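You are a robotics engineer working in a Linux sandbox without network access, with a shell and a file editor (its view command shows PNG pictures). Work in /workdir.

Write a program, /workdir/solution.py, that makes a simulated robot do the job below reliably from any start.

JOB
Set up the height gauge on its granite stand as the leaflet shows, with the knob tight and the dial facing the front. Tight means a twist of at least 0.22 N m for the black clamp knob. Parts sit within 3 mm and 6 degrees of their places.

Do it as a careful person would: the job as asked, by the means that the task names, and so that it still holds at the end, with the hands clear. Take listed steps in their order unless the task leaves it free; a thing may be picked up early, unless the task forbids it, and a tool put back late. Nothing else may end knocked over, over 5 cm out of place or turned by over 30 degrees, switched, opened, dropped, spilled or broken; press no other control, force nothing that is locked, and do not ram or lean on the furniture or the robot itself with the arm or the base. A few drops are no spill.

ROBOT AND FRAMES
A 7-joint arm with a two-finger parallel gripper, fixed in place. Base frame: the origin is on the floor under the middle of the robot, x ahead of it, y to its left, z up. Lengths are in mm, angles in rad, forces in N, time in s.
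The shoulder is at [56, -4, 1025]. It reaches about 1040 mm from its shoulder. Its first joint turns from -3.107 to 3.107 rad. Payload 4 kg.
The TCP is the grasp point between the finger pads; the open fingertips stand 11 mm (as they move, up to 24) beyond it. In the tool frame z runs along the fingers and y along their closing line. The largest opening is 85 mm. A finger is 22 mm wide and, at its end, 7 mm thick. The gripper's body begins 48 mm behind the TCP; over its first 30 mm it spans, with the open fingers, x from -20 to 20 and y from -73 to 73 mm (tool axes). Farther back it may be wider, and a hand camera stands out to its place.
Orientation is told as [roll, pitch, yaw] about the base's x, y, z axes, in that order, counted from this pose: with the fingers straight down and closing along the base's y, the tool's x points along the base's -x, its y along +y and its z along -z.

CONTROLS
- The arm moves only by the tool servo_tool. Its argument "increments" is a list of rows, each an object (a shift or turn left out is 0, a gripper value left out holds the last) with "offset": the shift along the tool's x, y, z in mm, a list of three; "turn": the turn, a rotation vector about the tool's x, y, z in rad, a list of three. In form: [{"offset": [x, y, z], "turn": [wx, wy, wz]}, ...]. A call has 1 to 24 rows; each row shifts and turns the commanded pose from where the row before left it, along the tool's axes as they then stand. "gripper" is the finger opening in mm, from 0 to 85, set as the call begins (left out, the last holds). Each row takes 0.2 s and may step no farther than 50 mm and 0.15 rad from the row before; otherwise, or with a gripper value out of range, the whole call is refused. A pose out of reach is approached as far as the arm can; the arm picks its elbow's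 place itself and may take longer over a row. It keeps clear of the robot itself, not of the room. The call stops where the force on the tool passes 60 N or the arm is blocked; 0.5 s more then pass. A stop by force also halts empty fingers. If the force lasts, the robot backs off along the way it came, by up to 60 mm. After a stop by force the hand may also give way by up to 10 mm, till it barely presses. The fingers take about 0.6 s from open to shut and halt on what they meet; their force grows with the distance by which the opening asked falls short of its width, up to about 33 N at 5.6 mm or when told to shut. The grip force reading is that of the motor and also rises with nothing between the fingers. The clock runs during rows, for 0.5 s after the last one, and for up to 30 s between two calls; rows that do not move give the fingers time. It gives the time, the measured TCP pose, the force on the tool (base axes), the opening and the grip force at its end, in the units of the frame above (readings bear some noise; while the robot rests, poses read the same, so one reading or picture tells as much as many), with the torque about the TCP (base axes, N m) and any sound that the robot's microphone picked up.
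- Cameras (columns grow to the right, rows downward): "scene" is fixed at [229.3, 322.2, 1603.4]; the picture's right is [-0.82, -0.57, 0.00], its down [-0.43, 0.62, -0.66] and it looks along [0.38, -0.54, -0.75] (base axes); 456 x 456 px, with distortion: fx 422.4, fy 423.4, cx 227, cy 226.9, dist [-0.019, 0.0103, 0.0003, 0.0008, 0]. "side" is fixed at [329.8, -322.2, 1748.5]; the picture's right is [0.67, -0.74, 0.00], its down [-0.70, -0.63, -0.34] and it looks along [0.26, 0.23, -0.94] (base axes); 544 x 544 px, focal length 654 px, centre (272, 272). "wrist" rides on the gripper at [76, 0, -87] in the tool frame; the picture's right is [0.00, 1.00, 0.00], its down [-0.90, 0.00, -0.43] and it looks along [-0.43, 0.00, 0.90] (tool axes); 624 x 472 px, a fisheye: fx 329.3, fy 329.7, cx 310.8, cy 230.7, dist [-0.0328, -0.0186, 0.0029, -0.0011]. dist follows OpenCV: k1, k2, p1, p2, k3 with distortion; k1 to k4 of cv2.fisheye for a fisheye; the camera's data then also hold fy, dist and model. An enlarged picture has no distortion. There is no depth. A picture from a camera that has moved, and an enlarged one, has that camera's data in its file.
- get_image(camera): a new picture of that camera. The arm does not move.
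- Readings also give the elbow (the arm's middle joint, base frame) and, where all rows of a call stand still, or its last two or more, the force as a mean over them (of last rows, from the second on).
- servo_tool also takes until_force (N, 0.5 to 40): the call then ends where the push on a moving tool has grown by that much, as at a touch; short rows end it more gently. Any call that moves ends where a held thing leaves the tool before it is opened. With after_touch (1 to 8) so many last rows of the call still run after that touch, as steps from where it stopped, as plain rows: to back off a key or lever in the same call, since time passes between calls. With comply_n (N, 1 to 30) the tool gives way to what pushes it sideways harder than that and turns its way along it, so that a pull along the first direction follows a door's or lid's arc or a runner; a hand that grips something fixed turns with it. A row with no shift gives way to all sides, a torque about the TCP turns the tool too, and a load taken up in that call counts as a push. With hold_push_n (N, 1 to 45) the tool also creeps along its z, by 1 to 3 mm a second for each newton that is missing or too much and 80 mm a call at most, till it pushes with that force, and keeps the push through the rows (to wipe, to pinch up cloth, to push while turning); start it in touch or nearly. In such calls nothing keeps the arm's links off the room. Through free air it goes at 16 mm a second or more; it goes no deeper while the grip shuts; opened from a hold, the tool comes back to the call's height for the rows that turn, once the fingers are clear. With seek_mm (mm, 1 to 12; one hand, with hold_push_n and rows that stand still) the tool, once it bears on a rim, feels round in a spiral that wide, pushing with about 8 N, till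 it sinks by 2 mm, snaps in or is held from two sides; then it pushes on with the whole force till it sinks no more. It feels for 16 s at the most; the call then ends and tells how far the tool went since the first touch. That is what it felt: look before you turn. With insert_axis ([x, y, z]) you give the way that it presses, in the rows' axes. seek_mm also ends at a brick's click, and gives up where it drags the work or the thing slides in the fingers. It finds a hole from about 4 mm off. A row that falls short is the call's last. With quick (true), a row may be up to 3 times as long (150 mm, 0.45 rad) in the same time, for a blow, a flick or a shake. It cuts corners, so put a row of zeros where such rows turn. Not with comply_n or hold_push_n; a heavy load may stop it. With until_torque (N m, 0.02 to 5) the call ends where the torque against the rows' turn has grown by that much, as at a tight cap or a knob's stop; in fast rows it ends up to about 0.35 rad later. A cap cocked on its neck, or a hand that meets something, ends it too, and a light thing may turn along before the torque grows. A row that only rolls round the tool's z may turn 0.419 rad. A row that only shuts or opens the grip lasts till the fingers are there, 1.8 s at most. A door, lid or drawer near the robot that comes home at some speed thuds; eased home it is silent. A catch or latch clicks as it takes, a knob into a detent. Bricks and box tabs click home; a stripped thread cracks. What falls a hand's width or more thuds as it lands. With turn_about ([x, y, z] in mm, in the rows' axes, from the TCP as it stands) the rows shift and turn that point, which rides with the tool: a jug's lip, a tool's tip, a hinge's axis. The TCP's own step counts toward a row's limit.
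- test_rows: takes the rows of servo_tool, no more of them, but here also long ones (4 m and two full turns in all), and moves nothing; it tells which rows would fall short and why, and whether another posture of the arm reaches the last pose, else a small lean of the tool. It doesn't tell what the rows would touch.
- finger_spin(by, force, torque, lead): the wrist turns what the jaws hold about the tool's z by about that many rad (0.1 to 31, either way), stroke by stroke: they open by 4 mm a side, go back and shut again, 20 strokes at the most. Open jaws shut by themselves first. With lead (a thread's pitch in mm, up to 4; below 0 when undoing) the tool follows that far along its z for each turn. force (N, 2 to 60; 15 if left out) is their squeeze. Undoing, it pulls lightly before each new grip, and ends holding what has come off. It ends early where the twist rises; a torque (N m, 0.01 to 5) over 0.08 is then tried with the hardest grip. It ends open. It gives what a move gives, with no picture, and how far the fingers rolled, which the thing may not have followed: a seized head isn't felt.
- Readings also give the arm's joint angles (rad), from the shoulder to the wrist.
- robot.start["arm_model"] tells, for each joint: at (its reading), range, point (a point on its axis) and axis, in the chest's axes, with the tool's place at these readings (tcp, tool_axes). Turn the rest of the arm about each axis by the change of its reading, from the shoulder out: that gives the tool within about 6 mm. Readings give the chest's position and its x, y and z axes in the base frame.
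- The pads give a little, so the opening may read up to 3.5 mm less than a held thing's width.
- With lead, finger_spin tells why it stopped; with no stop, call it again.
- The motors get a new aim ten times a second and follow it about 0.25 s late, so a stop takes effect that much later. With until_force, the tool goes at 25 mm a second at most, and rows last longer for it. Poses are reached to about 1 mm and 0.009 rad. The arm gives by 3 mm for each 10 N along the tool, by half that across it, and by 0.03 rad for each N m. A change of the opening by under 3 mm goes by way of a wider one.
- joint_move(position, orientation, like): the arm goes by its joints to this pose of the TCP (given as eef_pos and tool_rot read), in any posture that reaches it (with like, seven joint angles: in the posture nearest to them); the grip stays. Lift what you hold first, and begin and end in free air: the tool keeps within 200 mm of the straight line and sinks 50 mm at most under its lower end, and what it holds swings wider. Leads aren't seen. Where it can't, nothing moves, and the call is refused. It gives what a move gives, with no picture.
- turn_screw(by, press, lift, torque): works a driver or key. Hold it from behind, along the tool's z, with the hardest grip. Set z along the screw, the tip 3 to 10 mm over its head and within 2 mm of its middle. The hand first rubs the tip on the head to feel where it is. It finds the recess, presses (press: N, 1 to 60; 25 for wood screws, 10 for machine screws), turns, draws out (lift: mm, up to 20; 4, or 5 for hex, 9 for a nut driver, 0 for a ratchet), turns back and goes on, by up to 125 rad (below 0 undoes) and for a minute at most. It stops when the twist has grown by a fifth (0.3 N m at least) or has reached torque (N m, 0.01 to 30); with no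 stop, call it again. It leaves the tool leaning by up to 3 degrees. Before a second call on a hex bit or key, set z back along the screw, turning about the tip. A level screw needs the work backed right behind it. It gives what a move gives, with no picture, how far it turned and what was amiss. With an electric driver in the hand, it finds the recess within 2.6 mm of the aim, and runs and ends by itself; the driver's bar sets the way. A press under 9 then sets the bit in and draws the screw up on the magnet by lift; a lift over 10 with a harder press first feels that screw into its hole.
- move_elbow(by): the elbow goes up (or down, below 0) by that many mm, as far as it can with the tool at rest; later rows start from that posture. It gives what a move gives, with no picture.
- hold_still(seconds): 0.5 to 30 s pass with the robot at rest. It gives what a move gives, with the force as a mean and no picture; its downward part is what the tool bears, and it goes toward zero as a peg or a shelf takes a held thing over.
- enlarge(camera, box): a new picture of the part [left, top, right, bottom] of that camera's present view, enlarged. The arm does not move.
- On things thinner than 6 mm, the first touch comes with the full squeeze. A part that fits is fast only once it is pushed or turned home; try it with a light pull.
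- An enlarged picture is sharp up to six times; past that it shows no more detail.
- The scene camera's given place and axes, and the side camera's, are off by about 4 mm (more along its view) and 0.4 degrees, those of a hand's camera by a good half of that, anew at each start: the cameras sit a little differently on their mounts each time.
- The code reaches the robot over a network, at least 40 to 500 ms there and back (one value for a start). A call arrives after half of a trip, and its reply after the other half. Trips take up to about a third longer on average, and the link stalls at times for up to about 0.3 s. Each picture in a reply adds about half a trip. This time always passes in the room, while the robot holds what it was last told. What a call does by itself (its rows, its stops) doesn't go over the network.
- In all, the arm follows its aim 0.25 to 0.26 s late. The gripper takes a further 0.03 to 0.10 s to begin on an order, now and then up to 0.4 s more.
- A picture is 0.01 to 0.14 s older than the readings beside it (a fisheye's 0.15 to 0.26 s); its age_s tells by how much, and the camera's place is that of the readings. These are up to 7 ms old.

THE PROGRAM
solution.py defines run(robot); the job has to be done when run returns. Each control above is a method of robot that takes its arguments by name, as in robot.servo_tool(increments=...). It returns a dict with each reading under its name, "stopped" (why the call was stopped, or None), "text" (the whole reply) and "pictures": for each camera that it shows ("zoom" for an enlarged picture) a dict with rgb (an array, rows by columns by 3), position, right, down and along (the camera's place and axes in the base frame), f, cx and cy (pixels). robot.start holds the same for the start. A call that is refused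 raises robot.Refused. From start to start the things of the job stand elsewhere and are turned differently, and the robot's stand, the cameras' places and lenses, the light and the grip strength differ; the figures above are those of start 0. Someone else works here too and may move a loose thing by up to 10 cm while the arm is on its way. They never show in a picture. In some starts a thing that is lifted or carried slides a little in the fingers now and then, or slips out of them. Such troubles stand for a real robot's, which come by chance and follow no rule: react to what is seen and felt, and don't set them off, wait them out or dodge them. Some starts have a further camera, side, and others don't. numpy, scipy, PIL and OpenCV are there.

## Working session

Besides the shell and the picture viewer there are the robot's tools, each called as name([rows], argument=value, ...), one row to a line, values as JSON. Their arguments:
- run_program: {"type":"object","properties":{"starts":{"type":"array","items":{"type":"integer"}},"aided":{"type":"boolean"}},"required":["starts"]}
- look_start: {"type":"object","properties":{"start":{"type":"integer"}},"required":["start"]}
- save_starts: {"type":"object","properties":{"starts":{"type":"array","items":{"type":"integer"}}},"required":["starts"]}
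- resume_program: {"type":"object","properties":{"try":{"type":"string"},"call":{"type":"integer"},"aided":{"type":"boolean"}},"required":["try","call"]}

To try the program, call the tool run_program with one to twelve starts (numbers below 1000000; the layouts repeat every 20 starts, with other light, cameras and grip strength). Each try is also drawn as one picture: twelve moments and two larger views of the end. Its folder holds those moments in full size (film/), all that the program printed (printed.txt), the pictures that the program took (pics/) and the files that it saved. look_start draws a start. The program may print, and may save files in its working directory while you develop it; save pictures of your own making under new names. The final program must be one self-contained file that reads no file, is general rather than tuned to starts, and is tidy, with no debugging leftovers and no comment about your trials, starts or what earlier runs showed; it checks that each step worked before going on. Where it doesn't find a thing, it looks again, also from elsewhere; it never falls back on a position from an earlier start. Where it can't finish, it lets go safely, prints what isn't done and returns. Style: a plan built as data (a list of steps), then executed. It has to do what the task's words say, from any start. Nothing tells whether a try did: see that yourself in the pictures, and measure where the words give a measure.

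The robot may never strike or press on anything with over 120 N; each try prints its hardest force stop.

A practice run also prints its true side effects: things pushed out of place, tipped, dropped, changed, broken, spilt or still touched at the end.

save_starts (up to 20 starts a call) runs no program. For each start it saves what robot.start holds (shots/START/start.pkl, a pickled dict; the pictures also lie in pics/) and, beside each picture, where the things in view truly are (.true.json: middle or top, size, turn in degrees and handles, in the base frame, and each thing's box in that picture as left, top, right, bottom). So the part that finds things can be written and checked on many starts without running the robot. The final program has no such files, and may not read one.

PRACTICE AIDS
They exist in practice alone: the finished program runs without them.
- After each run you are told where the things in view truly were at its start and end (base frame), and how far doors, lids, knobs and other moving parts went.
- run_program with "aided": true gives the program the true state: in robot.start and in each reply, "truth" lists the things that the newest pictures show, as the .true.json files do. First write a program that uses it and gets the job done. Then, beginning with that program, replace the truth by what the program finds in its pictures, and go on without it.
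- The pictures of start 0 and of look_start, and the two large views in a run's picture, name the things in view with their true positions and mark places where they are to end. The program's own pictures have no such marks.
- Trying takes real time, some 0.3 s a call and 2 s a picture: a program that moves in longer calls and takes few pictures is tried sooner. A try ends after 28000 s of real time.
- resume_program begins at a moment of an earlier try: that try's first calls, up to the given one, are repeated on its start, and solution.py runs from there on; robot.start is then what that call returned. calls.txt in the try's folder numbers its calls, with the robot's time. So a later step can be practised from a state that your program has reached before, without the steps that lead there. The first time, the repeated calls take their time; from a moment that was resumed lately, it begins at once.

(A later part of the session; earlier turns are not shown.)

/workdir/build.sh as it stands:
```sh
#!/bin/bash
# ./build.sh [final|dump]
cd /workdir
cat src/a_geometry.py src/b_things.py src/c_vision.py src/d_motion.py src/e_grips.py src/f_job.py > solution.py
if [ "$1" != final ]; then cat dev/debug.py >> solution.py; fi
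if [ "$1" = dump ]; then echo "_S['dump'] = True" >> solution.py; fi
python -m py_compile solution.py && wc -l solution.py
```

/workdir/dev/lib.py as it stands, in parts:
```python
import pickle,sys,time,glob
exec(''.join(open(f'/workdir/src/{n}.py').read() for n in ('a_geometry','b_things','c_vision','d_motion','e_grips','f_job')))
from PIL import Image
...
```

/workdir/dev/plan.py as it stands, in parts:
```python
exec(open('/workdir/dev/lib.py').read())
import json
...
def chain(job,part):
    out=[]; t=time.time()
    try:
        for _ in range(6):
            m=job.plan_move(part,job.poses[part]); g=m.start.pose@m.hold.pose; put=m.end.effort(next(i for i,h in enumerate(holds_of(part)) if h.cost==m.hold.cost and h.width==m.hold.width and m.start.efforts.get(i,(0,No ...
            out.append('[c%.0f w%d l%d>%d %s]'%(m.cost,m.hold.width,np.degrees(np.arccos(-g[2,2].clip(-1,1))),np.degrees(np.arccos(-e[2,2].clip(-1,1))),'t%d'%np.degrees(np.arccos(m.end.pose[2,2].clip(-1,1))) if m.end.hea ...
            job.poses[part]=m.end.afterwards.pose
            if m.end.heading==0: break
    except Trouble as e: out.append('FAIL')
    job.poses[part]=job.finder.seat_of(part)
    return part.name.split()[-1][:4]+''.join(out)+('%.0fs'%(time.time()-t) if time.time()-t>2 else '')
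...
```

resume_program(try="runs/031_start222", call=108, aided=true)

```text
start 222: the program ran to its end; ended at 970 s after 267 calls; force stops 0; side effects: none; picture: runs/033_start222/film.png
truly, at the start (base frame, mm): granite gauge stand middle [530.0, 30.0, 831.0], turned -90.0 degrees; round anvil middle [387.0, 28.0, 752.0], turned -117.0 degrees; brass height sleeve middle [634.0, 8.0, 794.0], turned 59.0 degrees; blue gauge arm middle [371.0, -84.0, 752.0], turned 166.0 degrees; dial gauge middle [620.0, -167.0, 801.0], turned -98.0 degrees; black clamp knob middle [501.0, -162.0, 751.0], turned -36.0 degrees; anvil holder middle [420.0, 190.0, 747.0], turned -90.0 degrees; leaflet middle [788.0, 7.0, 873.0], turned -85.0 degrees
truly, at the end (base frame, mm): granite gauge stand middle [530.0, 30.0, 831.0], turned -90.0 degrees; round anvil middle [500.0, 31.0, 780.0], turned 6.0 degrees; brass height sleeve middle [565.0, 30.0, 832.0], turned -90.0 degrees; blue gauge arm middle [534.0, 30.0, 898.0], turned -90.0 degrees; dial gauge middle [500.0, 30.0, 923.0], turned -90.0 degrees; black clamp knob middle [565.0, 30.0, 921.0], turned -27.0 degrees; anvil holder middle [420.0, 190.0, 747.0], turned -90.0 degrees; gauge holder middle [620.0, -167.0, 764.0], turned -98.0 degrees
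The height gauge is set up.
```

```bash
cd /workdir; n=$(grep -an "push_free" runs/033_start222/log.txt | head -1 | cut -d: -f1); sed -n "$n,+75p" runs/033_start222/log.txt | tr -s ' ' | cut -c1-190
```

```text
 82 437.7 >> push_free brass sleeve
 82 437.7 >> plan_push brass sleeve
 82 437.7 >> plan_move brass sleeve
 82 437.7 << plan_move cost 16.36 w 32 pick [641.08 -33.7 767.82 0.65 0.11 4.88] [651.21 0.57 1.39 2.31] to 0.0 [564.94 30.41 832.15] yaw -90.1 tilt 0.0 cpu 1.1
 82 437.7 << plan_push cost 1.8 [610.6 145.58 768.05 0. -0. 3.31] way [ 0.17 -0.99 0. ] 68 cpu 3.5
 83 451.5 . servo_ ('increments', 22) p [611.8, 144.9, 962.7] F [0.1, -0.3, 0.1] T [-0.02, 0.02, 0.01] w 85.2 j [0.2, -0.2, 0.1, 1.3] 
 84 454.8 . servo_ ('increments', 9) p [611.6, 144.5, 822.8] F [0.1, -0.8, -0.7] T [0.03, -0.02, 0.01] w 85.2 j [0.2, -0.2, 0.2, 1.0] 
 85 457.5 . servo_ ('increments', 3) ('gripper', 0.0) p [611.7, 144.3, 822.6] F [0.1, -0.5, -0.5] T [0.0, -0.01, -0.03] w 0.0 j [0.2, -0.2, 0.2, 1.0] 
 86 458.4 . servo_ ('increments', 1) p [610.6, 144.8, 824.1] F [0.4, -0.1, -0.1] T [-0.01, -0.01, 0.04] w 0.0 j [0.2, -0.2, 0.2, 1.0] 
 86 458.4 settled in 1 from [ 1.1 -1.28 -0.45] to [-0. -0.78 1.05] [-0.11 -0.02 -0.04] aim off [-0.66 1.55 -0.78]
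 87 462.0 . servo_ ('increments', 14) ('until_force', 6) p [610.6, 144.8, 768.6] F [-0.3, -0.3, 0.6] T [0.0, 0.01, -0.02] w 0.0 j [0.2, -0.2, 0.2, 0.9] 
 88 466.6 . servo_ ('increments', 19) ('until_force', 10) p [622.4, 73.6, 769.6] F [-0.3, 0.0, -0.2] T [-0.04, 0.02, 0.0] w 0.0 j [0.0, -0.2, 0.2, 0.9] 
 89 467.8 . servo_ ('increments', 2) ('until_force', 6) p [621.9, 78.8, 768.8] F [0.7, 0.3, 0.1] T [-0.01, -0.01, 0.0] w 0.0 j [0.0, -0.2, 0.2, 0.9] 
 90 469.5 . servo_ ('increments', 5) p [621.6, 79.4, 824.4] F [-0.4, 0.5, -0.8] T [-0.03, 0.02, 0.0] w 0.0 j [0.0, -0.2, 0.2, 1.0] 
 91 471.2 . servo_ ('increments', 3) ('gripper', 50.0) p [621.7, 78.8, 824.3] F [0.6, -0.2, -0.2] T [0.0, 0.02, 0.0] w 49.2 j [0.0, -0.2, 0.2, 1.0] 
 91 471.2 >> find brass sleeve
 91 471.2 >> examine brass sleeve
 92 475.4 . servo_ ('increments', 10) p [622.2, 79.6, 998.9] F [-0.6, -0.2, 0.3] T [-0.03, -0.03, 0.01] w 49.2 j [0.0, -0.2, 0.1, 1.4] 
 93 481.0 . servo_ ('increments', 24) p [516.9, -32.8, 995.7] F [-0.7, 0.3, 0.1] T [-0.01, -0.01, 0.0] w 49.2 j [0.0, 0.2, -0.1, 0.6] 
 94 482.7 . servo_ ('increments', 5) p [530.6, -32.7, 966.4] F [-0.1, 0.4, 0.4] T [0.01, -0.02, 0.02] w 49.2 j [0.0, 0.1, -0.2, 0.5] 
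 97 489.5 . servo_ ('increments', 21) p [548.1, 6.3, 973.2] F [0.5, -0.6, -0.7] T [0.04, 0.03, 0.0] w 49.2 j [-0.2, -0.2, 0.1, 0.6] 
 98 494.5 . servo_ ('increments', 21) p [563.9, 45.7, 979.9] F [0.7, 0.0, 0.4] T [0.01, 0.01, -0.04] w 49.2 j [-0.3, -0.6, 0.4, 0.8] 
100 495.7 recognise brass sleeve 2 share 0.85 merit 4.68 [631.79 8.08 754.9 ] yaw 53.8 tilt 89.9 | true [632.0, 8.0, 755.0] 10.0 90 cpu 2.2
100 495.7 >> is_seated brass sleeve 0
100 495.7 << is_seated False [ 75.46 76.19 -23.25] [ 122.1 10.67 -122.24] cpu 0.0
100 495.7 >> plan_move brass sleeve
100 495.7 << plan_move cost 17.42 w 32 pick [639.31 -35.59 770.84 0.65 0.11 4.88] [650.2 0.57 1.39 2.31] to 0.0 [564.94 30.41 832.15] yaw -90.1 tilt 0.0 cpu 1.8
100 495.7 >> pick brass sleeve
100 495.7 >> grip brass sleeve
101 501.5 . servo_ ('increments', 3) ('gripper', 50.0) p [563.9, 45.7, 979.8] F [0.0, -0.3, 0.1] T [-0.03, 0.02, -0.05] w 49.2 j [-0.3, -0.6, 0.4, 0.8] 
102 505.4 . servo_ ('increments', 12) p [645.6, -69.4, 955.2] F [0.1, -0.5, 0.2] T [-0.04, 0.03, 0.04] w 49.2 j [-0.6, -0.8, 0.0, 1.7] 
103 507.9 . servo_ ('increments', 9) p [644.3, -69.7, 813.6] F [-1.0, -0.2, 0.0] T [0.0, -0.02, 0.0] w 49.2 j [-0.6, -0.7, 0.1, 1.4] 
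105 509.2 fit brass sleeve 0.81 n 167 [632.15 7.56 755.74] yaw 99.7 tilt 90.0 | true [632.0, 8.0, 755.0] 10.0 90
106 511.0 . servo_ ('increments', 3) p [643.0, -60.6, 803.5] F [0.7, 0.2, -0.2] T [-0.02, 0.06, 0.0] w 49.2 j [-0.6, -0.7, 0.1, 1.4] 
106 511.0 settled in 0 from [-0.75 -0.53 -0.01] to [-0.75 -0.53 -0.01] [-0.11 0.21 0.05] aim off [0.75 0.53 0.01]
107 513.9 . servo_ ('increments', 11) ('until_force', 6) p [639.3, -36.5, 771.9] F [0.2, 0.7, 1.0] T [0.01, -0.02, -0.01] w 49.2 j [-0.6, -0.7, 0.1, 1.3] 
107 513.9 settled in 0 from [-0.34 -0.42 0.14] to [-0.34 -0.42 0.14] [-0.11 0.21 0.05] aim off [ 0.34 0.42 -0.14]
108 515.5 . servo_ ('increments', 3) ('gripper', 0.0) p [639.5, -37.2, 772.8] F [0.3, 0.1, -0.7] T [0.02, -0.03, -0.08] w 31.0 j [-0.6, -0.7, 0.1, 1.3] 
108 515.5 >> lift
109 516.6 . servo_ ('increments', 2) ('until_force', 15) p [639.1, -37.2, 780.0] F [-0.2, 0.6, -3.6] T [-0.14, -0.02, -0.01] w 31.0 j [-0.6, -0.7, 0.1, 1.3] 
111 517.9 load 0.90 n 169 bite 17 change [-1.09 -0.19 3.17] [ 0.09 -5.61 -0.06] [632.05 7.66 761.2 ] yaw 97.7 tilt 84.2 | true [631.0, 8.0, 760.0] 5.0 95
111 517.9 >> insert brass sleeve 0.0
111 517.9 >> hover
112 520.7 . move_e ('by', 40.04746217711022) p [639.5, -36.9, 781.4] F [0.7, -0.2, -1.5] T [0.11, -0.01, -0.01] w 31.0 j [-0.5, -0.3, -0.3, 1.3] 
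113 524.3 . servo_ ('increments', 11) p [640.7, -37.1, 886.2] F [-0.3, 0.4, -3.5] T [-0.13, 0.0, 0.01] w 31.0 j [-0.5, -0.3, -0.3, 1.5] 
114 529.0 . servo_ ('increments', 18) p [604.0, 4.3, 973.0] F [0.6, 1.1, -4.1] T [0.07, -0.03, 0.01] w 31.0 j [0.1, 0.0, 0.1, 1.6] 
115 533.4 . servo_ ('increments', 18) p [568.9, 44.7, 1059.3] F [-0.1, -0.2, -4.3] T [0.14, -0.05, -0.01] w 31.0 j [0.5, 0.3, 0.5, 1.9] 
117 534.6 load 0.97 n 198 bite 17 change [-11.03 -0.01 13.58] [ 0.03 -22.48 -0.04] [ 560.93 13.37 1010.87] yaw -88.9 tilt 22.7 | true [561.0, 14.0, 1011.0] -58.0 157
118 534.6 fit granite stand 0.97 n 89 [530. 30.93 831.17] yaw -90.1 tilt 0.1 | true [530.0, 30.0, 831.0] -90.0 0
118 534.6 >> hover
119 540.3 . servo_ ('increments', 18) p [573.0, 38.6, 1071.3] F [-0.9, 0.0, -4.6] T [0.05, -0.01, 0.03] w 31.0 j [0.3, 0.2, 0.1, 2.0] 
121 541.5 load 0.98 n 202 bite 17 change [ 0. -0.07 -0.06] [ 0.06 -0. -0.03] [ 568.05 31.42 1013.76] yaw -89.7 tilt 2.4 | true [568.0, 31.0, 1014.0] -90.0 178
122 541.5 fit granite stand 0.95 n 138 [530.35 30.78 831. ] yaw -90.0 tilt 0.1 | true [530.0, 30.0, 831.0] -90.0 0
122 541.5 >> lower brass sleeve 152
122 541.5 settled in 0 from [-0.19 0.37 0.51] to [-0.19 0.37 0.51] [ 0.15 -0.11 -0.31] aim off [ 0.06 0.02 -0.33]
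123 546.1 . servo_ ('increments', 13) ('until_force', 6) p [572.7, 39.0, 1023.6] F [0.0, 0.4, -3.9] T [0.03, -0.05, -0.02] w 31.0 j [0.3, 0.2, 0.1, 1.8] 
124 547.0 . servo_ ('increments', 1) p [572.8, 38.4, 1022.4] F [0.4, -0.7, -4.8] T [0.04, -0.04, 0.0] w 31.0 j [0.3, 0.2, 0.1, 1.8] 
125 548.0 . servo_ ('increments', 1) p [573.0, 38.5, 1022.5] F [-1.1, -0.1, -4.1] T [0.01, 0.0, -0.02] w 31.0 j [0.3, 0.2, 0.1, 1.9] 
125 548.0 settled in 2 from [3.64 1.23 1.05] to [-0.19 0.47 0.19] [ 0.3 -0.1 -0.27] aim off [ 0.64 0.1 -1.17]
126 550.3 . servo_ ('increments', 8) ('until_force', 10) p [573.0, 39.0, 1014.5] F [0.6, -0.8, -4.2] T [-0.03, -0.05, 0.01] w 31.0 j [0.3, 0.2, 0.1, 1.8] 
127 556.6 . servo_ ('increments', 24) ('until_force', 8) p [572.7, 37.9, 891.7] F [0.4, -0.1, -3.0] T [-0.05, 0.01, -0.03] w 31.0 j [0.3, 0.2, 0.1, 1.5] STOP
127 556.6 << lower True cpu 0.0
127 556.6 >> release
128 558.1 . servo_ ('increments', 3) ('gripper', 49.0) p [573.6, 37.3, 891.5] F [-0.2, -0.3, 0.1] T [0.0, -0.01, -0.02] w 48.6 j [0.3, 0.2, 0.1, 1.5] 
129 559.9 . servo_ ('increments', 5) p [588.7, 54.2, 940.9] F [-0.2, 0.6, -0.3] T [0.0, -0.01, -0.01] w 48.6 j [0.3, 0.2, 0.1, 1.7] 
131 561.1 fit granite stand 0.95 n 140 [530.17 30.56 831.12] yaw -90.0 tilt 0.1 | true [530.0, 30.0, 831.0] -90.0 0
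131 561.1 >> find brass sleeve
132 565.0 . servo_ ('increments', 12) p [591.4, 31.9, 971.7] F [-0.2, -0.2, 0.4] T [0.0, 0.0, -0.01] w 48.6 j [0.2, 0.3, -0.2, 1.5] 
134 566.2 fit brass sleeve 0.91 n 138 [565.18 30.53 831.48] yaw -90.0 tilt 0.5 | true [565.0, 30.0, 832.0] -90.0 180
134 566.2 >> is_seated brass sleeve 0
134 566.2 << is_seated True [ 0.01 0.44 -0.62] [0.46 0.04 0. ] cpu 0.0
134 566.2 >> fit blue arm
134 566.2 >> find blue arm
135 570.3 . servo_ ('increments', 13) p [397.3, -87.8, 957.9] F [-0.4, -0.9, 0.8] T [-0.01, -0.02, -0.01] w 48.6 j [0.1, 0.5, -0.1, 1.2] 
136 572.2 . servo_ ('increments', 6) p [397.1, -88.0, 888.1] F [0.0, 0.6, -0.4] T [0.02, 0.02, 0.03] w 48.6 j [0.1, 0.4, -0.2, 1.0] 
138 573.4 fit blue arm 1.00 n 201 [370.85 -83.17 752.03] yaw 165.9 tilt 0.0 | true [371.0, -84.0, 752.0] 166.0 0
```

View /workdir/runs/033_start222/film.png

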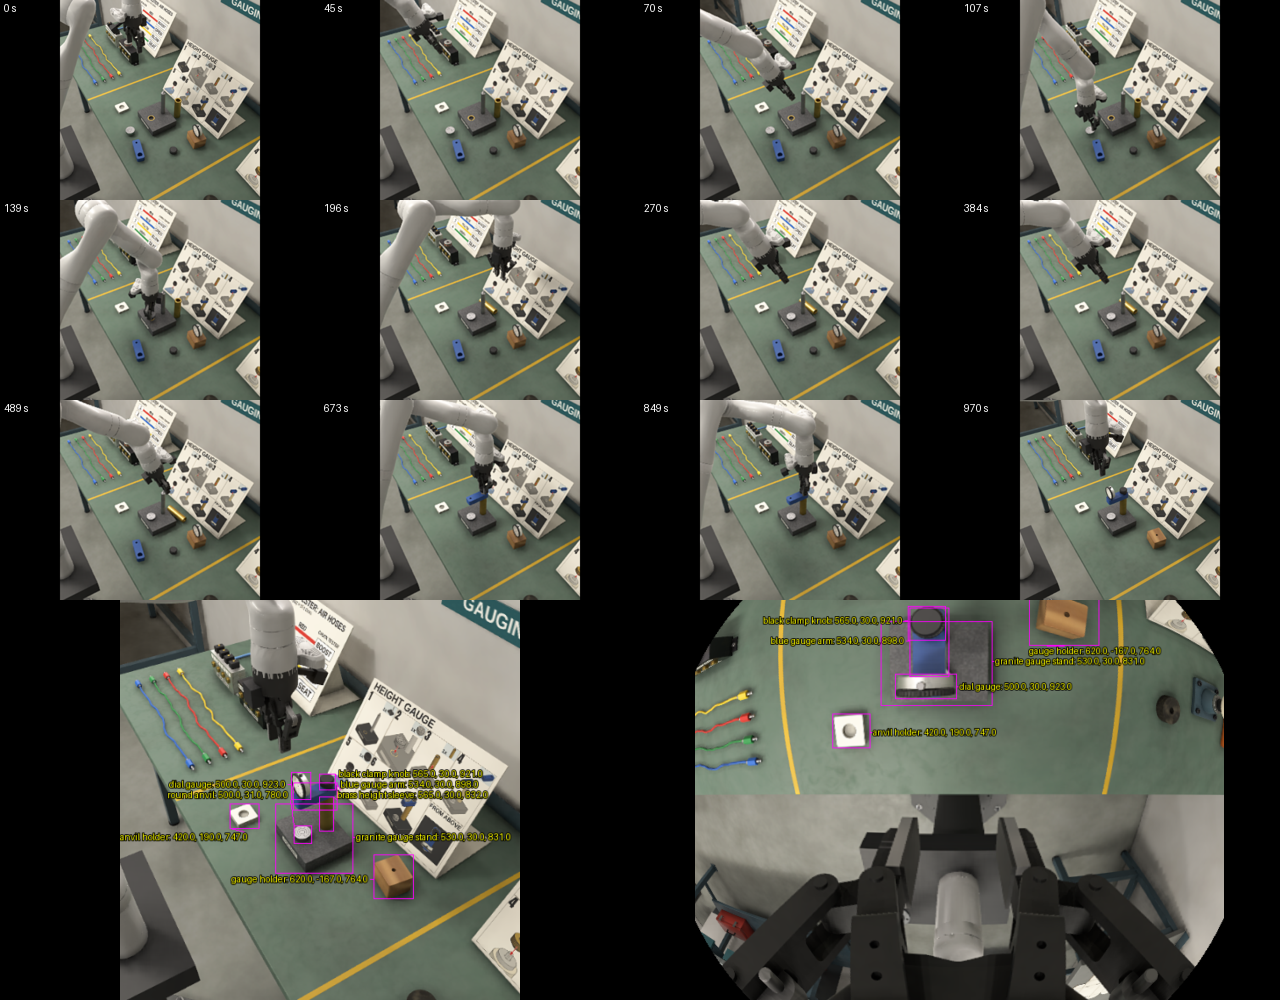

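```bash
cd /workdir; mkdir -p /tmp/old; (timeout 280 python dev/plan.py > /tmp/new.txt 2>&1 &
sed 's#/workdir/src/#/workdir/src_030/#' dev/lib.py > /tmp/old/lib.py; sed -e 's#/workdir/dev/lib.py#/tmp/old/lib.py#' -e 's#job.plan_move(part,job.poses\[part\])#job.plan_move(part)#' dev/plan.py > /tmp/old/plan.py; timeout 280 python /tmp/old/plan.py > /tmp/old.txt 2>&1; wait); wc -l /tmp/new.txt /tmp/old.txt; diff <(sed -E 's/\][0-9]+s/]/g' /tmp/old.txt) <(sed -E 's/\][0-9]+s/]/g' /tmp/new.txt) && echo identical plans
./build.sh; echo "_S.update(random=2, parts=['anvil','sleeve'], p_lift=0.3); PLAN = PLAN[:5]" >> solution.py
```

```text
  20 /tmp/new.txt
  20 /tmp/old.txt
  40 total
identical plans
2115 solution.py
```

run_program(starts=[240,243,244,246,250,253,254,257], aided=true)

```text
start 240: the program ran to its end; ended at 392 s after 177 calls; force stops 0; side effects: none; picture: runs/034_start240/film.png
truly, at the start (base frame, mm): granite gauge stand middle [653.0, -102.0, 831.0], turned 103.0 degrees; round anvil middle [480.0, -69.0, 752.0], turned 65.0 degrees; brass height sleeve middle [470.0, -178.0, 794.0], turned -98.0 degrees; blue gauge arm middle [601.0, -366.0, 752.0], turned -96.0 degrees; dial gauge middle [717.0, -245.0, 801.0], turned 177.0 degrees; black clamp knob middle [533.0, -234.0, 751.0], turned -99.0 degrees; gauge holder middle [680.0, -250.0, 764.0], turned -90.0 degrees; worn felt middle [590.0, -530.0, 752.0], turned -90.0 degrees
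truly, at the end (base frame, mm): granite gauge stand middle [653.0, -102.0, 831.0], turned 103.0 degrees; round anvil middle [682.0, -95.0, 780.0], turned -120.0 degrees; brass height sleeve middle [618.0, -110.0, 832.0], turned -32.0 degrees; blue gauge arm middle [601.0, -366.0, 752.0], turned -96.0 degrees; dial gauge middle [717.0, -245.0, 801.0], turned 177.0 degrees; black clamp knob middle [533.0, -234.0, 751.0], turned -99.0 degrees; gauge holder middle [680.0, -250.0, 764.0], turned -90.0 degrees; leaflet middle [866.0, -30.0, 873.0], turned -92.0 degrees; anvil holder middle [520.0, 90.0, 747.0], turned -90.0 degrees
the round anvil slipped out of the finge
the brass sleeve slipped out of the fing
The height gauge is set up.

start 243: the program ran to its end; ended at 601 s after 248 calls; force stops 0; side effects: none; picture: runs/034_start243/film.png
truly, at the start (base frame, mm): granite gauge stand middle [609.0, -166.0, 831.0], turned -26.0 degrees; round anvil middle [591.0, 34.0, 752.0], turned 32.0 degrees; brass height sleeve middle [543.0, -303.0, 794.0], turned -26.0 degrees; blue gauge arm middle [449.0, -197.0, 752.0], turned 15.0 degrees; dial gauge middle [645.0, -386.0, 801.0], turned -77.0 degrees; black clamp knob middle [382.0, -393.0, 751.0], turned -37.0 degrees; gauge holder middle [645.0, -386.0, 764.0], turned -77.0 degrees
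truly, at the end (base frame, mm): granite gauge stand middle [603.0, -233.0, 831.0], turned -35.0 degrees; round anvil middle [585.0, -257.0, 780.0], turned 150.0 degrees; brass height sleeve middle [622.0, -204.0, 832.0], turned -158.0 degrees; blue gauge arm middle [449.0, -197.0, 752.0], turned 15.0 degrees; dial gauge middle [645.0, -386.0, 801.0], turned -77.0 degrees; black clamp knob middle [382.0, -393.0, 751.0], turned -37.0 degrees; gauge holder middle [645.0, -386.0, 764.0], turned -77.0 degrees; leaflet middle [828.0, -196.0, 873.0], turned -89.0 degrees; anvil holder middle [470.0, -10.0, 747.0], turned -90.0 degrees
the stand is not where it was
the round anvil slipped out of the finge
the round anvil slipped out of the finge
the round anvil slipped out of the finge
the brass sleeve slipped out of the fing
The height gauge is set up.

start 244: the program ran to its end; ended at 254 s after 132 calls; force stops 0; side effects: none; picture: runs/034_start244/film.png
truly, at the start (base frame, mm): granite gauge stand middle [658.0, -129.0, 831.0], turned -83.0 degrees; round anvil middle [697.0, 155.0, 752.0], turned 70.0 degrees; brass height sleeve middle [471.0, -65.0, 794.0], turned -39.0 degrees; blue gauge arm middle [538.0, -63.0, 752.0], turned -6.0 degrees; dial gauge middle [705.0, -314.0, 801.0], turned -101.0 degrees; black clamp knob middle [554.0, -268.0, 751.0], turned 6.0 degrees; blue hose plug middle [525.0, 295.0, 748.0], turned -176.0 degrees; green hose plug middle [575.0, 295.0, 748.0], turned -176.0 degrees; red hose plug middle [625.0, 295.0, 748.0], turned -176.0 degrees; yellow hose plug middle [675.0, 295.0, 748.0], turned -176.0 degrees; anvil holder middle [570.0, 40.0, 747.0], turned -90.0 degrees
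truly, at the end (base frame, mm): granite gauge stand middle [658.0, -129.0, 831.0], turned -83.0 degrees; round anvil middle [628.0, -132.0, 780.0], turned 32.0 degrees; brass height sleeve middle [692.0, -124.0, 832.0], turned 37.0 degrees; blue gauge arm middle [538.0, -63.0, 752.0], turned -6.0 degrees; dial gauge middle [705.0, -314.0, 801.0], turned -101.0 degrees; black clamp knob middle [554.0, -268.0, 751.0], turned 6.0 degrees; anvil holder middle [570.0, 40.0, 747.0], turned -90.0 degrees; gauge holder middle [705.0, -314.0, 764.0], turned -101.0 degrees; leaflet middle [895.0, -189.0, 873.0], turned -94.0 degrees
the round anvil slipped out of the finge
the brass sleeve slipped out of the fing
The height gauge is set up.

start 246: the program ran to its end; ended at 1958 s after 751 calls; force stops 0; side effects: none; picture: runs/034_start246/film.png
truly, at the start (base frame, mm): granite gauge stand middle [703.0, -44.0, 831.0], turned -112.0 degrees; round anvil middle [766.0, 99.0, 752.0], turned 178.0 degrees; brass height sleeve middle [551.0, -100.0, 794.0], turned -48.0 degrees; blue gauge arm middle [536.0, 25.0, 752.0], turned -96.0 degrees; dial gauge middle [711.0, -236.0, 801.0], turned -107.0 degrees; black clamp knob middle [609.0, -230.0, 751.0], turned 48.0 degrees; blue hose plug middle [525.0, 395.0, 748.0], turned -176.0 degrees; green hose plug middle [575.0, 395.0, 748.0], turned -176.0 degrees; red hose plug middle [625.0, 395.0, 748.0], turned -176.0 degrees; anvil holder middle [570.0, 140.0, 747.0], turned -90.0 degrees; yellow hose plug middle [675.0, 395.0, 748.0], turned -176.0 degrees
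truly, at the end (base frame, mm): granite gauge stand middle [703.0, -44.0, 831.0], turned -112.0 degrees; round anvil middle [675.0, -32.0, 780.0], turned -90.0 degrees; brass height sleeve middle [756.0, -66.0, 952.0], turned -54.0 degrees; blue gauge arm middle [536.0, 25.0, 752.0], turned -96.0 degrees; dial gauge middle [711.0, -236.0, 801.0], turned -107.0 degrees; black clamp knob middle [609.0, -230.0, 751.0], turned 48.0 degrees; gauge holder middle [711.0, -237.0, 764.0], turned -107.0 degrees; worn felt middle [640.0, -480.0, 752.0], turned -90.0 degrees; brass hand nut middle [690.0, -630.0, 869.0], turned -90.0 degrees; steel flange middle [690.0, -630.0, 854.0], turned -90.0 degrees; new felt middle [690.0, -630.0, 836.0], turned -90.0 degrees; leaflet middle [919.0, -630.0, 873.0], turned -90.0 degrees
the round anvil slipped out of the finge
the brass sleeve slipped out of the fing
the brass sleeve is not found
the brass sleeve is not found
the brass sleeve is not found
the brass sleeve is not found
        ^^^^^^^^^^^^^^^^^^^^^^^^^^^^^
SystemError: call cap

start 250: the program ran to its end; ended at 532 s after 219 calls; force stops 0; side effects: none; picture: runs/034_start250/film.png
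truly, at the start (base frame, mm): granite gauge stand middle [697.0, -91.0, 831.0], turned 169.0 degrees; round anvil middle [679.0, 62.0, 752.0], turned 47.0 degrees; brass height sleeve middle [659.0, 140.0, 794.0], turned -51.0 degrees; blue gauge arm middle [499.0, -216.0, 752.0], turned 34.0 degrees; dial gauge middle [769.0, -258.0, 801.0], turned -76.0 degrees; black clamp knob middle [684.0, -243.0, 751.0], turned 118.0 degrees; blue hose plug middle [525.0, 345.0, 748.0], turned -176.0 degrees; green hose plug middle [575.0, 345.0, 748.0], turned -176.0 degrees; red hose plug middle [625.0, 345.0, 748.0], turned -176.0 degrees; yellow hose plug middle [675.0, 345.0, 748.0], turned -176.0 degrees; anvil holder middle [570.0, 90.0, 747.0], turned -90.0 degrees
truly, at the end (base frame, mm): granite gauge stand middle [697.0, -91.0, 831.0], turned 169.0 degrees; round anvil middle [702.0, -62.0, 780.0], turned 73.0 degrees; brass height sleeve middle [690.0, -126.0, 832.0], turned 78.0 degrees; blue gauge arm middle [499.0, -216.0, 752.0], turned 34.0 degrees; dial gauge middle [769.0, -258.0, 801.0], turned -76.0 degrees; black clamp knob middle [723.0, -218.0, 751.0], turned 57.0 degrees; gauge holder middle [769.0, -258.0, 764.0], turned -76.0 degrees; anvil holder middle [570.0, 90.0, 747.0], turned -90.0 degrees; leaflet middle [957.0, -80.0, 873.0], turned -86.0 degrees
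the round anvil slipped out of the finge
the brass sleeve slipped out of the fing
The height gauge is set up.

start 253: the program ran to its end; ended at 394 s after 190 calls; force stops 0; side effects: none; picture: runs/034_start253/film.png
truly, at the start (base frame, mm): granite gauge stand middle [700.0, -95.0, 831.0], turned 90.0 degrees; round anvil middle [750.0, 27.0, 752.0], turned -52.0 degrees; brass height sleeve middle [668.0, 104.0, 794.0], turned 107.0 degrees; blue gauge arm middle [559.0, -224.0, 752.0], turned 81.0 degrees; dial gauge middle [744.0, -244.0, 801.0], turned -115.0 degrees; black clamp knob middle [656.0, -308.0, 751.0], turned 50.0 degrees; anvil holder middle [570.0, 40.0, 747.0], turned -90.0 degrees; gauge holder middle [744.0, -245.0, 764.0], turned -115.0 degrees
truly, at the end (base frame, mm): granite gauge stand middle [700.0, -95.0, 831.0], turned 90.0 degrees; round anvil middle [730.0, -94.0, 780.0], turned -177.0 degrees; brass height sleeve middle [666.0, -95.0, 832.0], turned -98.0 degrees; blue gauge arm middle [559.0, -224.0, 752.0], turned 81.0 degrees; dial gauge middle [744.0, -244.0, 801.0], turned -115.0 degrees; black clamp knob middle [656.0, -308.0, 751.0], turned 50.0 degrees; anvil holder middle [570.0, 40.0, 747.0], turned -90.0 degrees; gauge holder middle [744.0, -245.0, 764.0], turned -115.0 degrees; leaflet middle [941.0, -75.0, 873.0], turned -98.0 degrees; red hose plug middle [625.0, 295.0, 748.0], turned -176.0 degrees; green hose plug middle [575.0, 295.0, 748.0], turned -176.0 degrees; yellow hose plug middle [675.0, 295.0, 748.0], turned -176.0 degrees; blue hose plug middle [525.0, 295.0, 748.0], turned -176.0 degrees
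the round anvil slipped out of the finge
the brass sleeve slipped out of the fing
The height gauge is set up.

start 254: the program ran to its end; ended at 686 s after 280 calls; force stops 0; side effects: none; picture: runs/034_start254/film.png
truly, at the start (base frame, mm): granite gauge stand middle [714.0, -3.0, 831.0], turned -108.0 degrees; round anvil middle [522.0, 2.0, 752.0], turned 158.0 degrees; brass height sleeve middle [708.0, 177.0, 794.0], turned -97.0 degrees; blue gauge arm middle [547.0, -140.0, 752.0], turned -49.0 degrees; dial gauge middle [752.0, -170.0, 801.0], turned -92.0 degrees; black clamp knob middle [571.0, -277.0, 751.0], turned 53.0 degrees; anvil holder middle [570.0, 140.0, 747.0], turned -90.0 degrees; blue hose plug middle [525.0, 395.0, 748.0], turned -176.0 degrees; green hose plug middle [575.0, 395.0, 748.0], turned -176.0 degrees; red hose plug middle [625.0, 395.0, 748.0], turned -176.0 degrees
truly, at the end (base frame, mm): granite gauge stand middle [714.0, -3.0, 831.0], turned -108.0 degrees; round anvil middle [685.0, 6.0, 780.0], turned -80.0 degrees; brass height sleeve middle [746.0, -14.0, 832.0], turned -94.0 degrees; blue gauge arm middle [547.0, -140.0, 752.0], turned -49.0 degrees; dial gauge middle [751.0, -175.0, 801.0], turned -92.0 degrees; black clamp knob middle [571.0, -277.0, 751.0], turned 53.0 degrees; gauge holder middle [751.0, -176.0, 764.0], turned -91.0 degrees; anvil holder middle [570.0, 140.0, 747.0], turned -90.0 degrees; leaflet middle [963.0, 29.0, 873.0], turned -79.0 degrees
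the round anvil slipped out of the finge
the brass sleeve slipped out of the fing
The height gauge is set up.

start 257: the program ran to its end; ended at 2431 s after 740 calls; force stops 0; side effects: hg anvil on the floor; picture: runs/034_start257/film.png
truly, at the start (base frame, mm): granite gauge stand middle [623.0, 7.0, 831.0], turned -99.0 degrees; round anvil middle [475.0, 44.0, 752.0], turned -18.0 degrees; brass height sleeve middle [607.0, 176.0, 794.0], turned 151.0 degrees; blue gauge arm middle [472.0, -204.0, 752.0], turned 155.0 degrees; dial gauge middle [657.0, -171.0, 801.0], turned -94.0 degrees; black clamp knob middle [732.0, -240.0, 751.0], turned -110.0 degrees; gauge holder middle [657.0, -171.0, 764.0], turned -94.0 degrees; worn felt middle [590.0, -480.0, 752.0], turned -90.0 degrees
truly, at the end (base frame, mm): granite gauge stand middle [623.0, 7.0, 831.0], turned -99.0 degrees; round anvil middle [304.0, 87.0, 12.0], turned 98.0 degrees; brass height sleeve middle [607.0, 176.0, 794.0], turned 151.0 degrees; blue gauge arm middle [472.0, -204.0, 752.0], turned 155.0 degrees; dial gauge middle [657.0, -171.0, 801.0], turned -94.0 degrees; black clamp knob middle [732.0, -240.0, 751.0], turned -110.0 degrees; gauge holder middle [657.0, -171.0, 764.0], turned -94.0 degrees; anvil holder middle [520.0, 140.0, 747.0], turned -90.0 degrees
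the round anvil slipped out of the finge
the round anvil is not found
the round anvil is not found
the round anvil is not found
the round anvil is not found
the round anvil is not found
put the anvil into the socket; put the s
```

View /workdir/runs/034_start246/film.png

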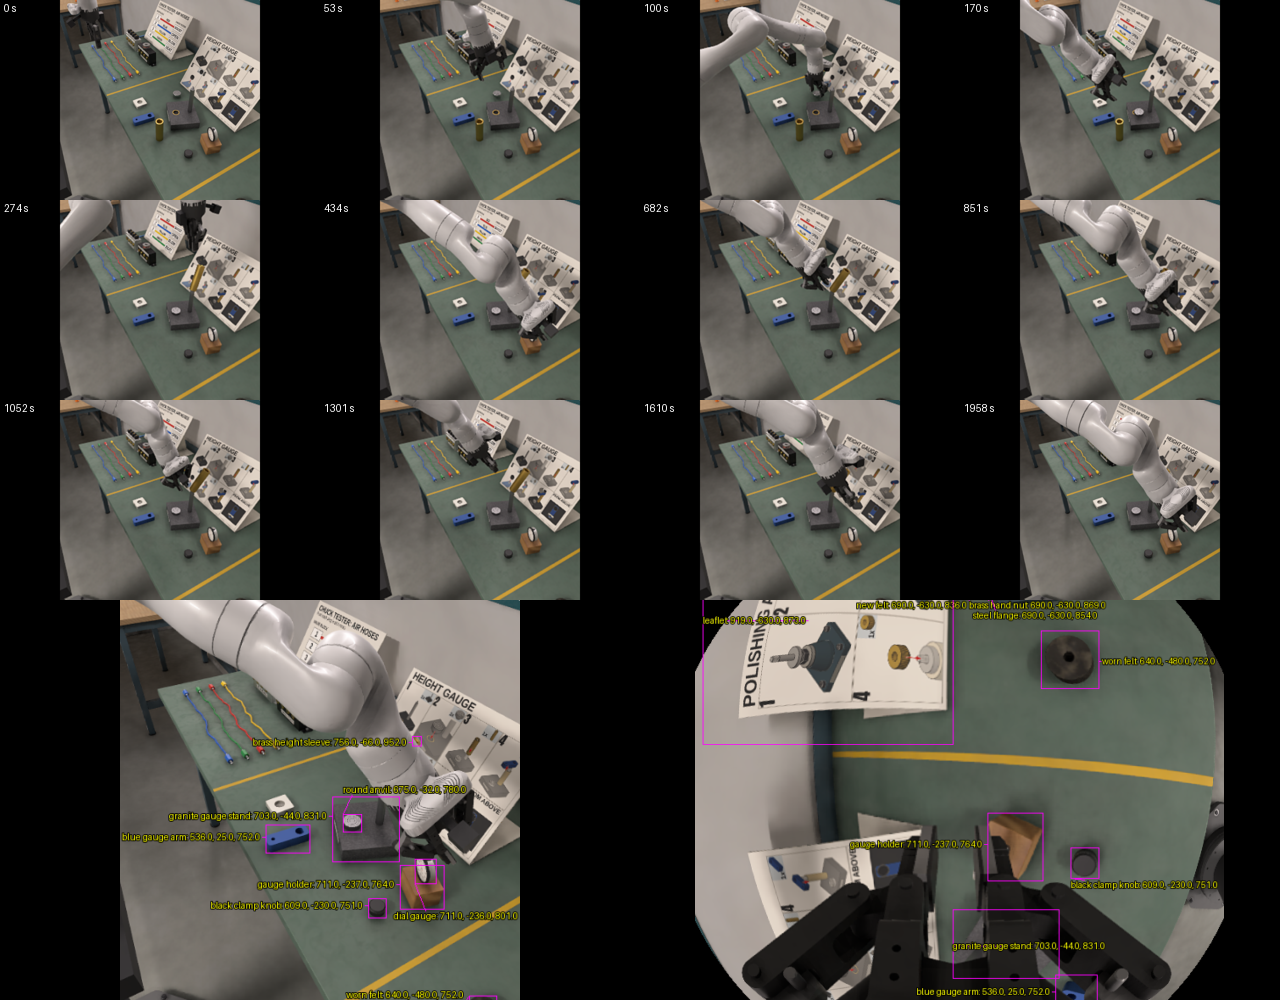

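```bash
cd /workdir; grep -ac push_free runs/034*/log.txt; n=$(grep -an "FAULT ('sleeve" runs/034_start246/log.txt | head -1 | cut -d: -f1); sed -n "$n,+75p" runs/034_start246/log.txt | grep -av "servo_" | tr -s ' ' | cut -c1-190; ls runs/034_start246 | head -70 | tr '\n' ' '
```

```text
runs/034_start240/log.txt:0
runs/034_start243/log.txt:0
runs/034_start244/log.txt:0
runs/034_start246/log.txt:0
runs/034_start250/log.txt:0
runs/034_start253/log.txt:0
runs/034_start254/log.txt:2
runs/034_start257/log.txt:0
136 265.0 FAULT ('sleeve', 'hover', [40.0, -1.0, 0.0])
139 270.9 !! insert Trouble('the brass sleeve slipped out of the fingers')
139 270.9 PRINT put the sleeve over the column: the brass sleeve slipped out of the fingers
139 270.9 >> recover
139 270.9 >> release
141 273.9 >> fit brass sleeve
141 273.9 >> find brass sleeve
141 273.9 >> search brass sleeve
141 273.9 >> has_dropped_in brass sleeve
144 280.1 FIT FAILED brass sleeve 0.07 n 13 [735.41 -57.09 832.27] yaw -112.6 tilt 0.1 | true [756.0, -49.0, 953.0] -41.0 25
147 286.4 >> examine brass sleeve
154 305.5 recognise brass sleeve 2 share 0.13 merit 0.22 [819.51 -8.64 756.16] yaw 31.4 tilt 85.2 | true [756.0, -49.0, 953.0] -41.0 25 cpu 1.6
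154 305.5 >> examine brass sleeve
163 334.9 recognise brass sleeve 2 share 0.41 merit 0.87 [842.66 25.48 791.73] yaw -173.9 tilt 90.3 | true [755.0, -67.0, 952.0] -54.0 25 cpu 3.4
166 344.5 >> examine brass sleeve
173 362.7 recognise brass sleeve 2 share 0.36 merit 1.04 [ 495.57 -338.96 752.57] yaw -173.7 tilt 86.9 | true [754.0, -68.0, 953.0] -54.0 25 cpu 2.7
173 362.7 >> examine brass sleeve
180 382.7 recognise brass sleeve 2 share 0.30 merit 0.59 [491.2 242.63 753. ] yaw -80.6 tilt 88.1 | true [754.0, -68.0, 953.0] -54.0 25 cpu 3.5
184 395.1 >> examine brass sleeve
191 411.8 recognise brass sleeve 2 share 0.14 merit 0.25 [ 780.28 -306.14 799.64] yaw -5.4 tilt 28.0 | true [754.0, -68.0, 953.0] -54.0 25 cpu 3.1
191 411.8 >> examine brass sleeve
199 434.1 recognise brass sleeve 2 share 0.28 merit 0.66 [ 733.06 -342.7 776.46] yaw 88.9 tilt 90.0 | true [754.0, -68.0, 953.0] -54.0 25 cpu 3.3
203 446.5 >> examine brass sleeve
210 464.9 recognise brass sleeve 2 share 0.14 merit 0.24 [ 755.9 -281.72 815.83] yaw 19.3 tilt 48.2 | true [754.0, -68.0, 953.0] -54.0 25 cpu 2.6
210 464.9 >> examine brass sleeve
211 469.8 . move_e ('by', 31.18601500916884) p [643.5, -253.1, 1000.6] F [-0.1, 0.4, 0.2] T [0.03, -0.01, 0.0] w 18.0 j [-0.2, 0.4, -0.5, 0.5] 
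219 490.4 recognise brass sleeve 2 share 0.15 merit 0.31 [741.79 290.76 825.43] yaw -4.7 tilt 8.8 | true [754.0, -68.0, 953.0] -54.0 25 cpu 3.4
222 500.0 >> examine brass sleeve
229 518.2 recognise brass sleeve 2 share 0.05 merit 0.05 [798.25 98.13 778.5 ] yaw 147.0 tilt 128.8 | true [754.0, -68.0, 953.0] -54.0 25 cpu 1.4
229 518.2 >> examine brass sleeve
calls.txt f007_stand_rec.jpg f008_holder_rec.jpg f009_holder_rec.jpg f010_arm_rec.jpg f011_sleeve_rec.jpg f012_anvil_rec.jpg f013_knob_rec.jpg f014_gauge_rec.jpg f023_stand_fit.jpg f026_stand_fit.jpg f029_stand_fit.jpg f032_stand_fit.jpg f035_stand_fit.jpg f040_anvil_fit.jpg f044_anvil_fit.jpg f051_anvil_load.jpg f056_anvil_load.jpg f066_anvil_fit.jpg f070_ov.pkl f077_anvil_exa.jpg f077_anvil_exa.pkl f081_anvil_fit.jpg f087_anvil_load.jpg f093_anvil_load.jpg f094_stand_fit.jpg f106_stand_fit.jpg f111_anvil_fit.jpg f116_sleeve_fit.jpg f120_sleeve_fit.jpg f132_sleeve_load.jpg f136_sleeve_load.jpg f144_sleeve_fit.jpg f147_ov.pkl f154_sleeve_exa.jpg f154_sleeve_exa.pkl f163_sleeve_exa.jpg f163_sleeve_exa.pkl f166_ov.pkl f173_sleeve_exa.jpg f173_sleeve_exa.pkl f180_sleeve_exa.jpg f180_sleeve_exa.pkl f184_ov.pkl f191_sleeve_exa.jpg f191_sleeve_exa.pkl f199_sleeve_exa.jpg f199_sleeve_exa.pkl f203_ov.pkl f210_sleeve_exa.jpg f210_sleeve_exa.pkl f219_sleeve_exa.jpg f219_sleeve_exa.pkl f222_ov.pkl f229_sleeve_exa.jpg f229_sleeve_exa.pkl f237_sleeve_exa.jpg f237_sleeve_exa.pkl f240_ov.pkl f248_sleeve_exa.jpg f248_sleeve_exa.pkl f255_sleeve_exa.jpg f255_sleeve_exa.pkl f258_ov.pkl f265_sleeve_exa.jpg f265_sleeve_exa.pkl f271_ov.pkl f279_sleeve_exa.jpg f279_sleeve_exa.pkl f284_sleeve_fit.jpg 
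```

```bash
cd /workdir; grep -n "^def recognise" -A42 src/c_vision.py; grep -n "^def match_looks" -A30 src/c_vision.py; grep -n "^def plausib" -A14 src/c_vision.py; grep -n "^LOOSE\|^ON_FLOOR\|LOOSE =" src/*.py; grep -a "push_free\|plan_push\|PRINT\|>> pick\|is_seated [TF]" -A0 runs/034_start254/log.txt | grep -av '^--' | tr -s ' ' | cut -c1-150
```

```text
341:def recognise(views, thing, spot, floors, others):
342-    """The best fit of the thing near a spot, resting on one of some floors or, given two views, anyhow."""
343-    def rated(fit, guess):
344-        credit = plausibility(views, thing, fit.pose, min(floors), others)
345-        return Fit(fit.merit * credit * guess.colour * (1 + 0.05 * fit.pose[2, 2]), fit.share * credit, fit.pose)
346-
347-    def best_guesses(views):
348-        guesses = [guess for floor in floors for guess in likely_poses(views, thing, spot, floor)]
349-        return sorted(guesses, key=lambda guess: -guess.merit)[:8]
350-
351-    best = best_of(rated(refit(views, thing, guess.pose, others, leeway=4), guess) for guess in best_guesses(views))
352-    if len(views) > 1 and best.share < 0.75:
353-        best = best_of([best] + [rated(refit_freely(views, thing, guess.pose, others), guess)
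354-                                 for guess in best_guesses(views[:1])])
355-    if thing is DIAL and best.merit and abs(best.pose[2, 1]) > 0.6:
356-        return find_stem(views, best.pose, others)
357-    return best
358-
359-
360-def filled(mask, radius):
361-    """A mask without its specks, and with its gaps and notches closed up to a radius in cells."""
362-    return cv2.morphologyEx(cv2.medianBlur(np.uint8(mask), 7), cv2.MORPH_CLOSE, np.ones((2 * radius + 1,) * 2))
363-
364-
365-class Overview:
366-    """A whole picture, laid flat on the bench."""
367-
368-    PITCH = 3.0
369-
370-    def __init__(self, view, bench):
371-        self.view = view
372-        self.grid = plane_grid(np.array([600.0, 0, bench]), X, Y, 660, self.PITCH)[:, 90:-90]
373-        if view.lens.mat is None:
374-            view.lens.mat = self.mat_colour()
375-        self.paints, self.shown = view.paints(self.grid, 1.0)
376-        self.boards = self.find_boards()
377-        self.mat = self.shown & (self.paints["mat"] > 0.5)
378-
379-    def mat_colour(self):
380-        middle = self.grid[120:-120, 70:-90]
381-        shown = self.view.shows(middle.reshape(-1, 3))
382-        return np.median(np.log(self.view.sample(self.view.rgb, middle).reshape(-1, 3)[shown] + 6), 0)
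383-
160:def match_looks(thing, views, spot, floor, coarse=1):
161-    """Poses of the thing, resting at the floor's height where the first view shows a spot; the likeliest first."""
162-    def on_ray(height):
163-        eye = views[0].eye
164-        return eye + (spot - eye) * (floor + height - eye[2]) / (spot[2] - eye[2])
165-
166-    guesses = []
167-    for kind, (rest, headings) in enumerate(thing.rests):
168-        middle = on_ray(thing.centre(rest)[2])
169-        windows = [Window(view, thing, middle, coarse) for view in views]
170-        centres = plane_grid(middle, X, Y, 30 + thing.radius / 4, windows[0].pitch)
171-        for heading in np.arange(0, headings, coarse) * 2 * PI / headings:
172-            pose = frame(middle) @ turn(UP * heading) @ frame(-thing.centre(rest)) @ rest
173-            colours, merits = np.mean([window.match(pose, centres) for window in windows], 0).reshape(-1, 2).T
174-            best = merits.argmax()
175-            pose = frame(centres.reshape(-1, 3)[best] - middle) @ pose
176-            guesses.append(Guess(merits[best], colours[best], pose, kind))
177-    return sorted(guesses, key=lambda guess: -guess.merit)
178-
179-
180-def edge_gaps(view, thing, pose, window, others):
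181-    """For the thing's edge points in sight: their normals, how far off the picture has
182-    an edge along these, and whether it has one within the window."""
183-    points, tangents, bright = thing.edges(pose, view.eye)
184-    normals = np.cross(tangents, unit(points - view.eye))
185-    keep = view.shows(points, others) & (np.linalg.norm(normals, axis=1) > 0.2)
186-    points, normals, bright = points[keep], unit(normals[keep]), bright[keep]
187-    if not len(points):
188-        return points, normals, np.zeros(0), np.zeros(0, bool)
189-    step = np.maximum(view.pixel_size(points) * 0.7, window / 15)
190-    offsets = np.arange(-18, 19) * step[:, None]
335:def plausibility(views, thing, pose, floor, others):
336-    """From 0 to 1; low for a pose that is sunk into the floor or mostly out of sight."""
337-    in_view = np.mean([view.shows(thing.edges(pose, view.eye)[0], others).mean() for view in views])
338-    return ramp(in_view, 0.25, 0.6) * ramp(floor - place(pose, thing.skin)[:, 2].min(), 12, 6)
339-
340-
341-def recognise(views, thing, spot, floors, others):
342-    """The best fit of the thing near a spot, resting on one of some floors or, given two views, anyhow."""
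343-    def rated(fit, guess):
344-        credit = plausibility(views, thing, fit.pose, min(floors), others)
345-        return Fit(fit.merit * credit * guess.colour * (1 + 0.05 * fit.pose[2, 2]), fit.share * credit, fit.pose)
346-
347-    def best_guesses(views):
348-        guesses = [guess for floor in floors for guess in likely_poses(views, thing, spot, floor)]
349-        return sorted(guesses, key=lambda guess: -guess.merit)[:8]
src/c_vision.py:245:ON_FLOOR = (20, 20, 0.3, 0.002, 0.002, 0.5)
src/c_vision.py:246:LOOSE = (20, 20, 2, 0.1, 0.1, 0.5)
 39 84.0 << is_seated False [ 52.18 -154.2 -28.15] [ 0.07 -0.08 107.4 ] cpu 0.0
 39 84.0 >> pick round anvil
 50 103.1 PRINT put the anvil into the socket: the round anvil slipped out of the fingers
 71 155.4 << is_seated False [ 138.29 -195.1 -4.39] [-145. 106.48 -0.43] cpu 0.0
 71 155.4 >> pick round anvil
 98 238.8 << is_seated False [ 46.66 -128.69 -8.32] [ 117.59 17.96 -118.34] cpu 0.0
 98 238.8 >> pick round anvil
130 302.0 << is_seated True [-0.68 -0.46 0.02] [-0.1 -0.28 0. ] cpu 0.0
133 306.3 << is_seated False [-170.78 -94.7 -38.39] [ -0.01 -0.07 107.23] cpu 0.0
133 306.3 >> pick brass sleeve
152 345.5 PRINT put the sleeve over the column: the brass sleeve slipped out of the fingers
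167 380.0 << is_seated False [ 13.8 112.02 -23.74] [-22.28 87.73 22.23] cpu 0.0
167 380.0 >> push_free brass sleeve
167 380.0 >> plan_push brass sleeve
167 380.0 << plan_push cost 7.2 [ 872.05 -199.08 770.23 -0.49 -0.35 1.77] way [-0.19 0.98 0. ] 20 cpu 14.4
184 437.5 << is_seated False [ 10.25 110.79 -23.78] [-22.2 87.93 22.21] cpu 0.0
184 437.5 >> push_free brass sleeve
184 437.5 >> plan_push brass sleeve
184 437.5 << plan_push cost 7.4 [835.04 -40.59 769.11 0.05 -0.25 3.33] way [ 0.19 -0.98 0. ] 44 cpu 14.0
201 492.7 << is_seated False [139.42 188.72 -23.32] [ 108.64 31.92 -108.66] cpu 0.0
201 492.7 >> pick brass sleeve
236 584.5 << is_seated False [ -17.67 -185.22 -22.92] [10.11 89.56 -9.97] cpu 0.0
236 584.5 >> pick brass sleeve
280 685.8 << is_seated True [-0.68 -0.64 -1.03] [-0.15 -0.24 0. ] cpu 0.0
280 685.8 PRINT The height gauge is set up.
```

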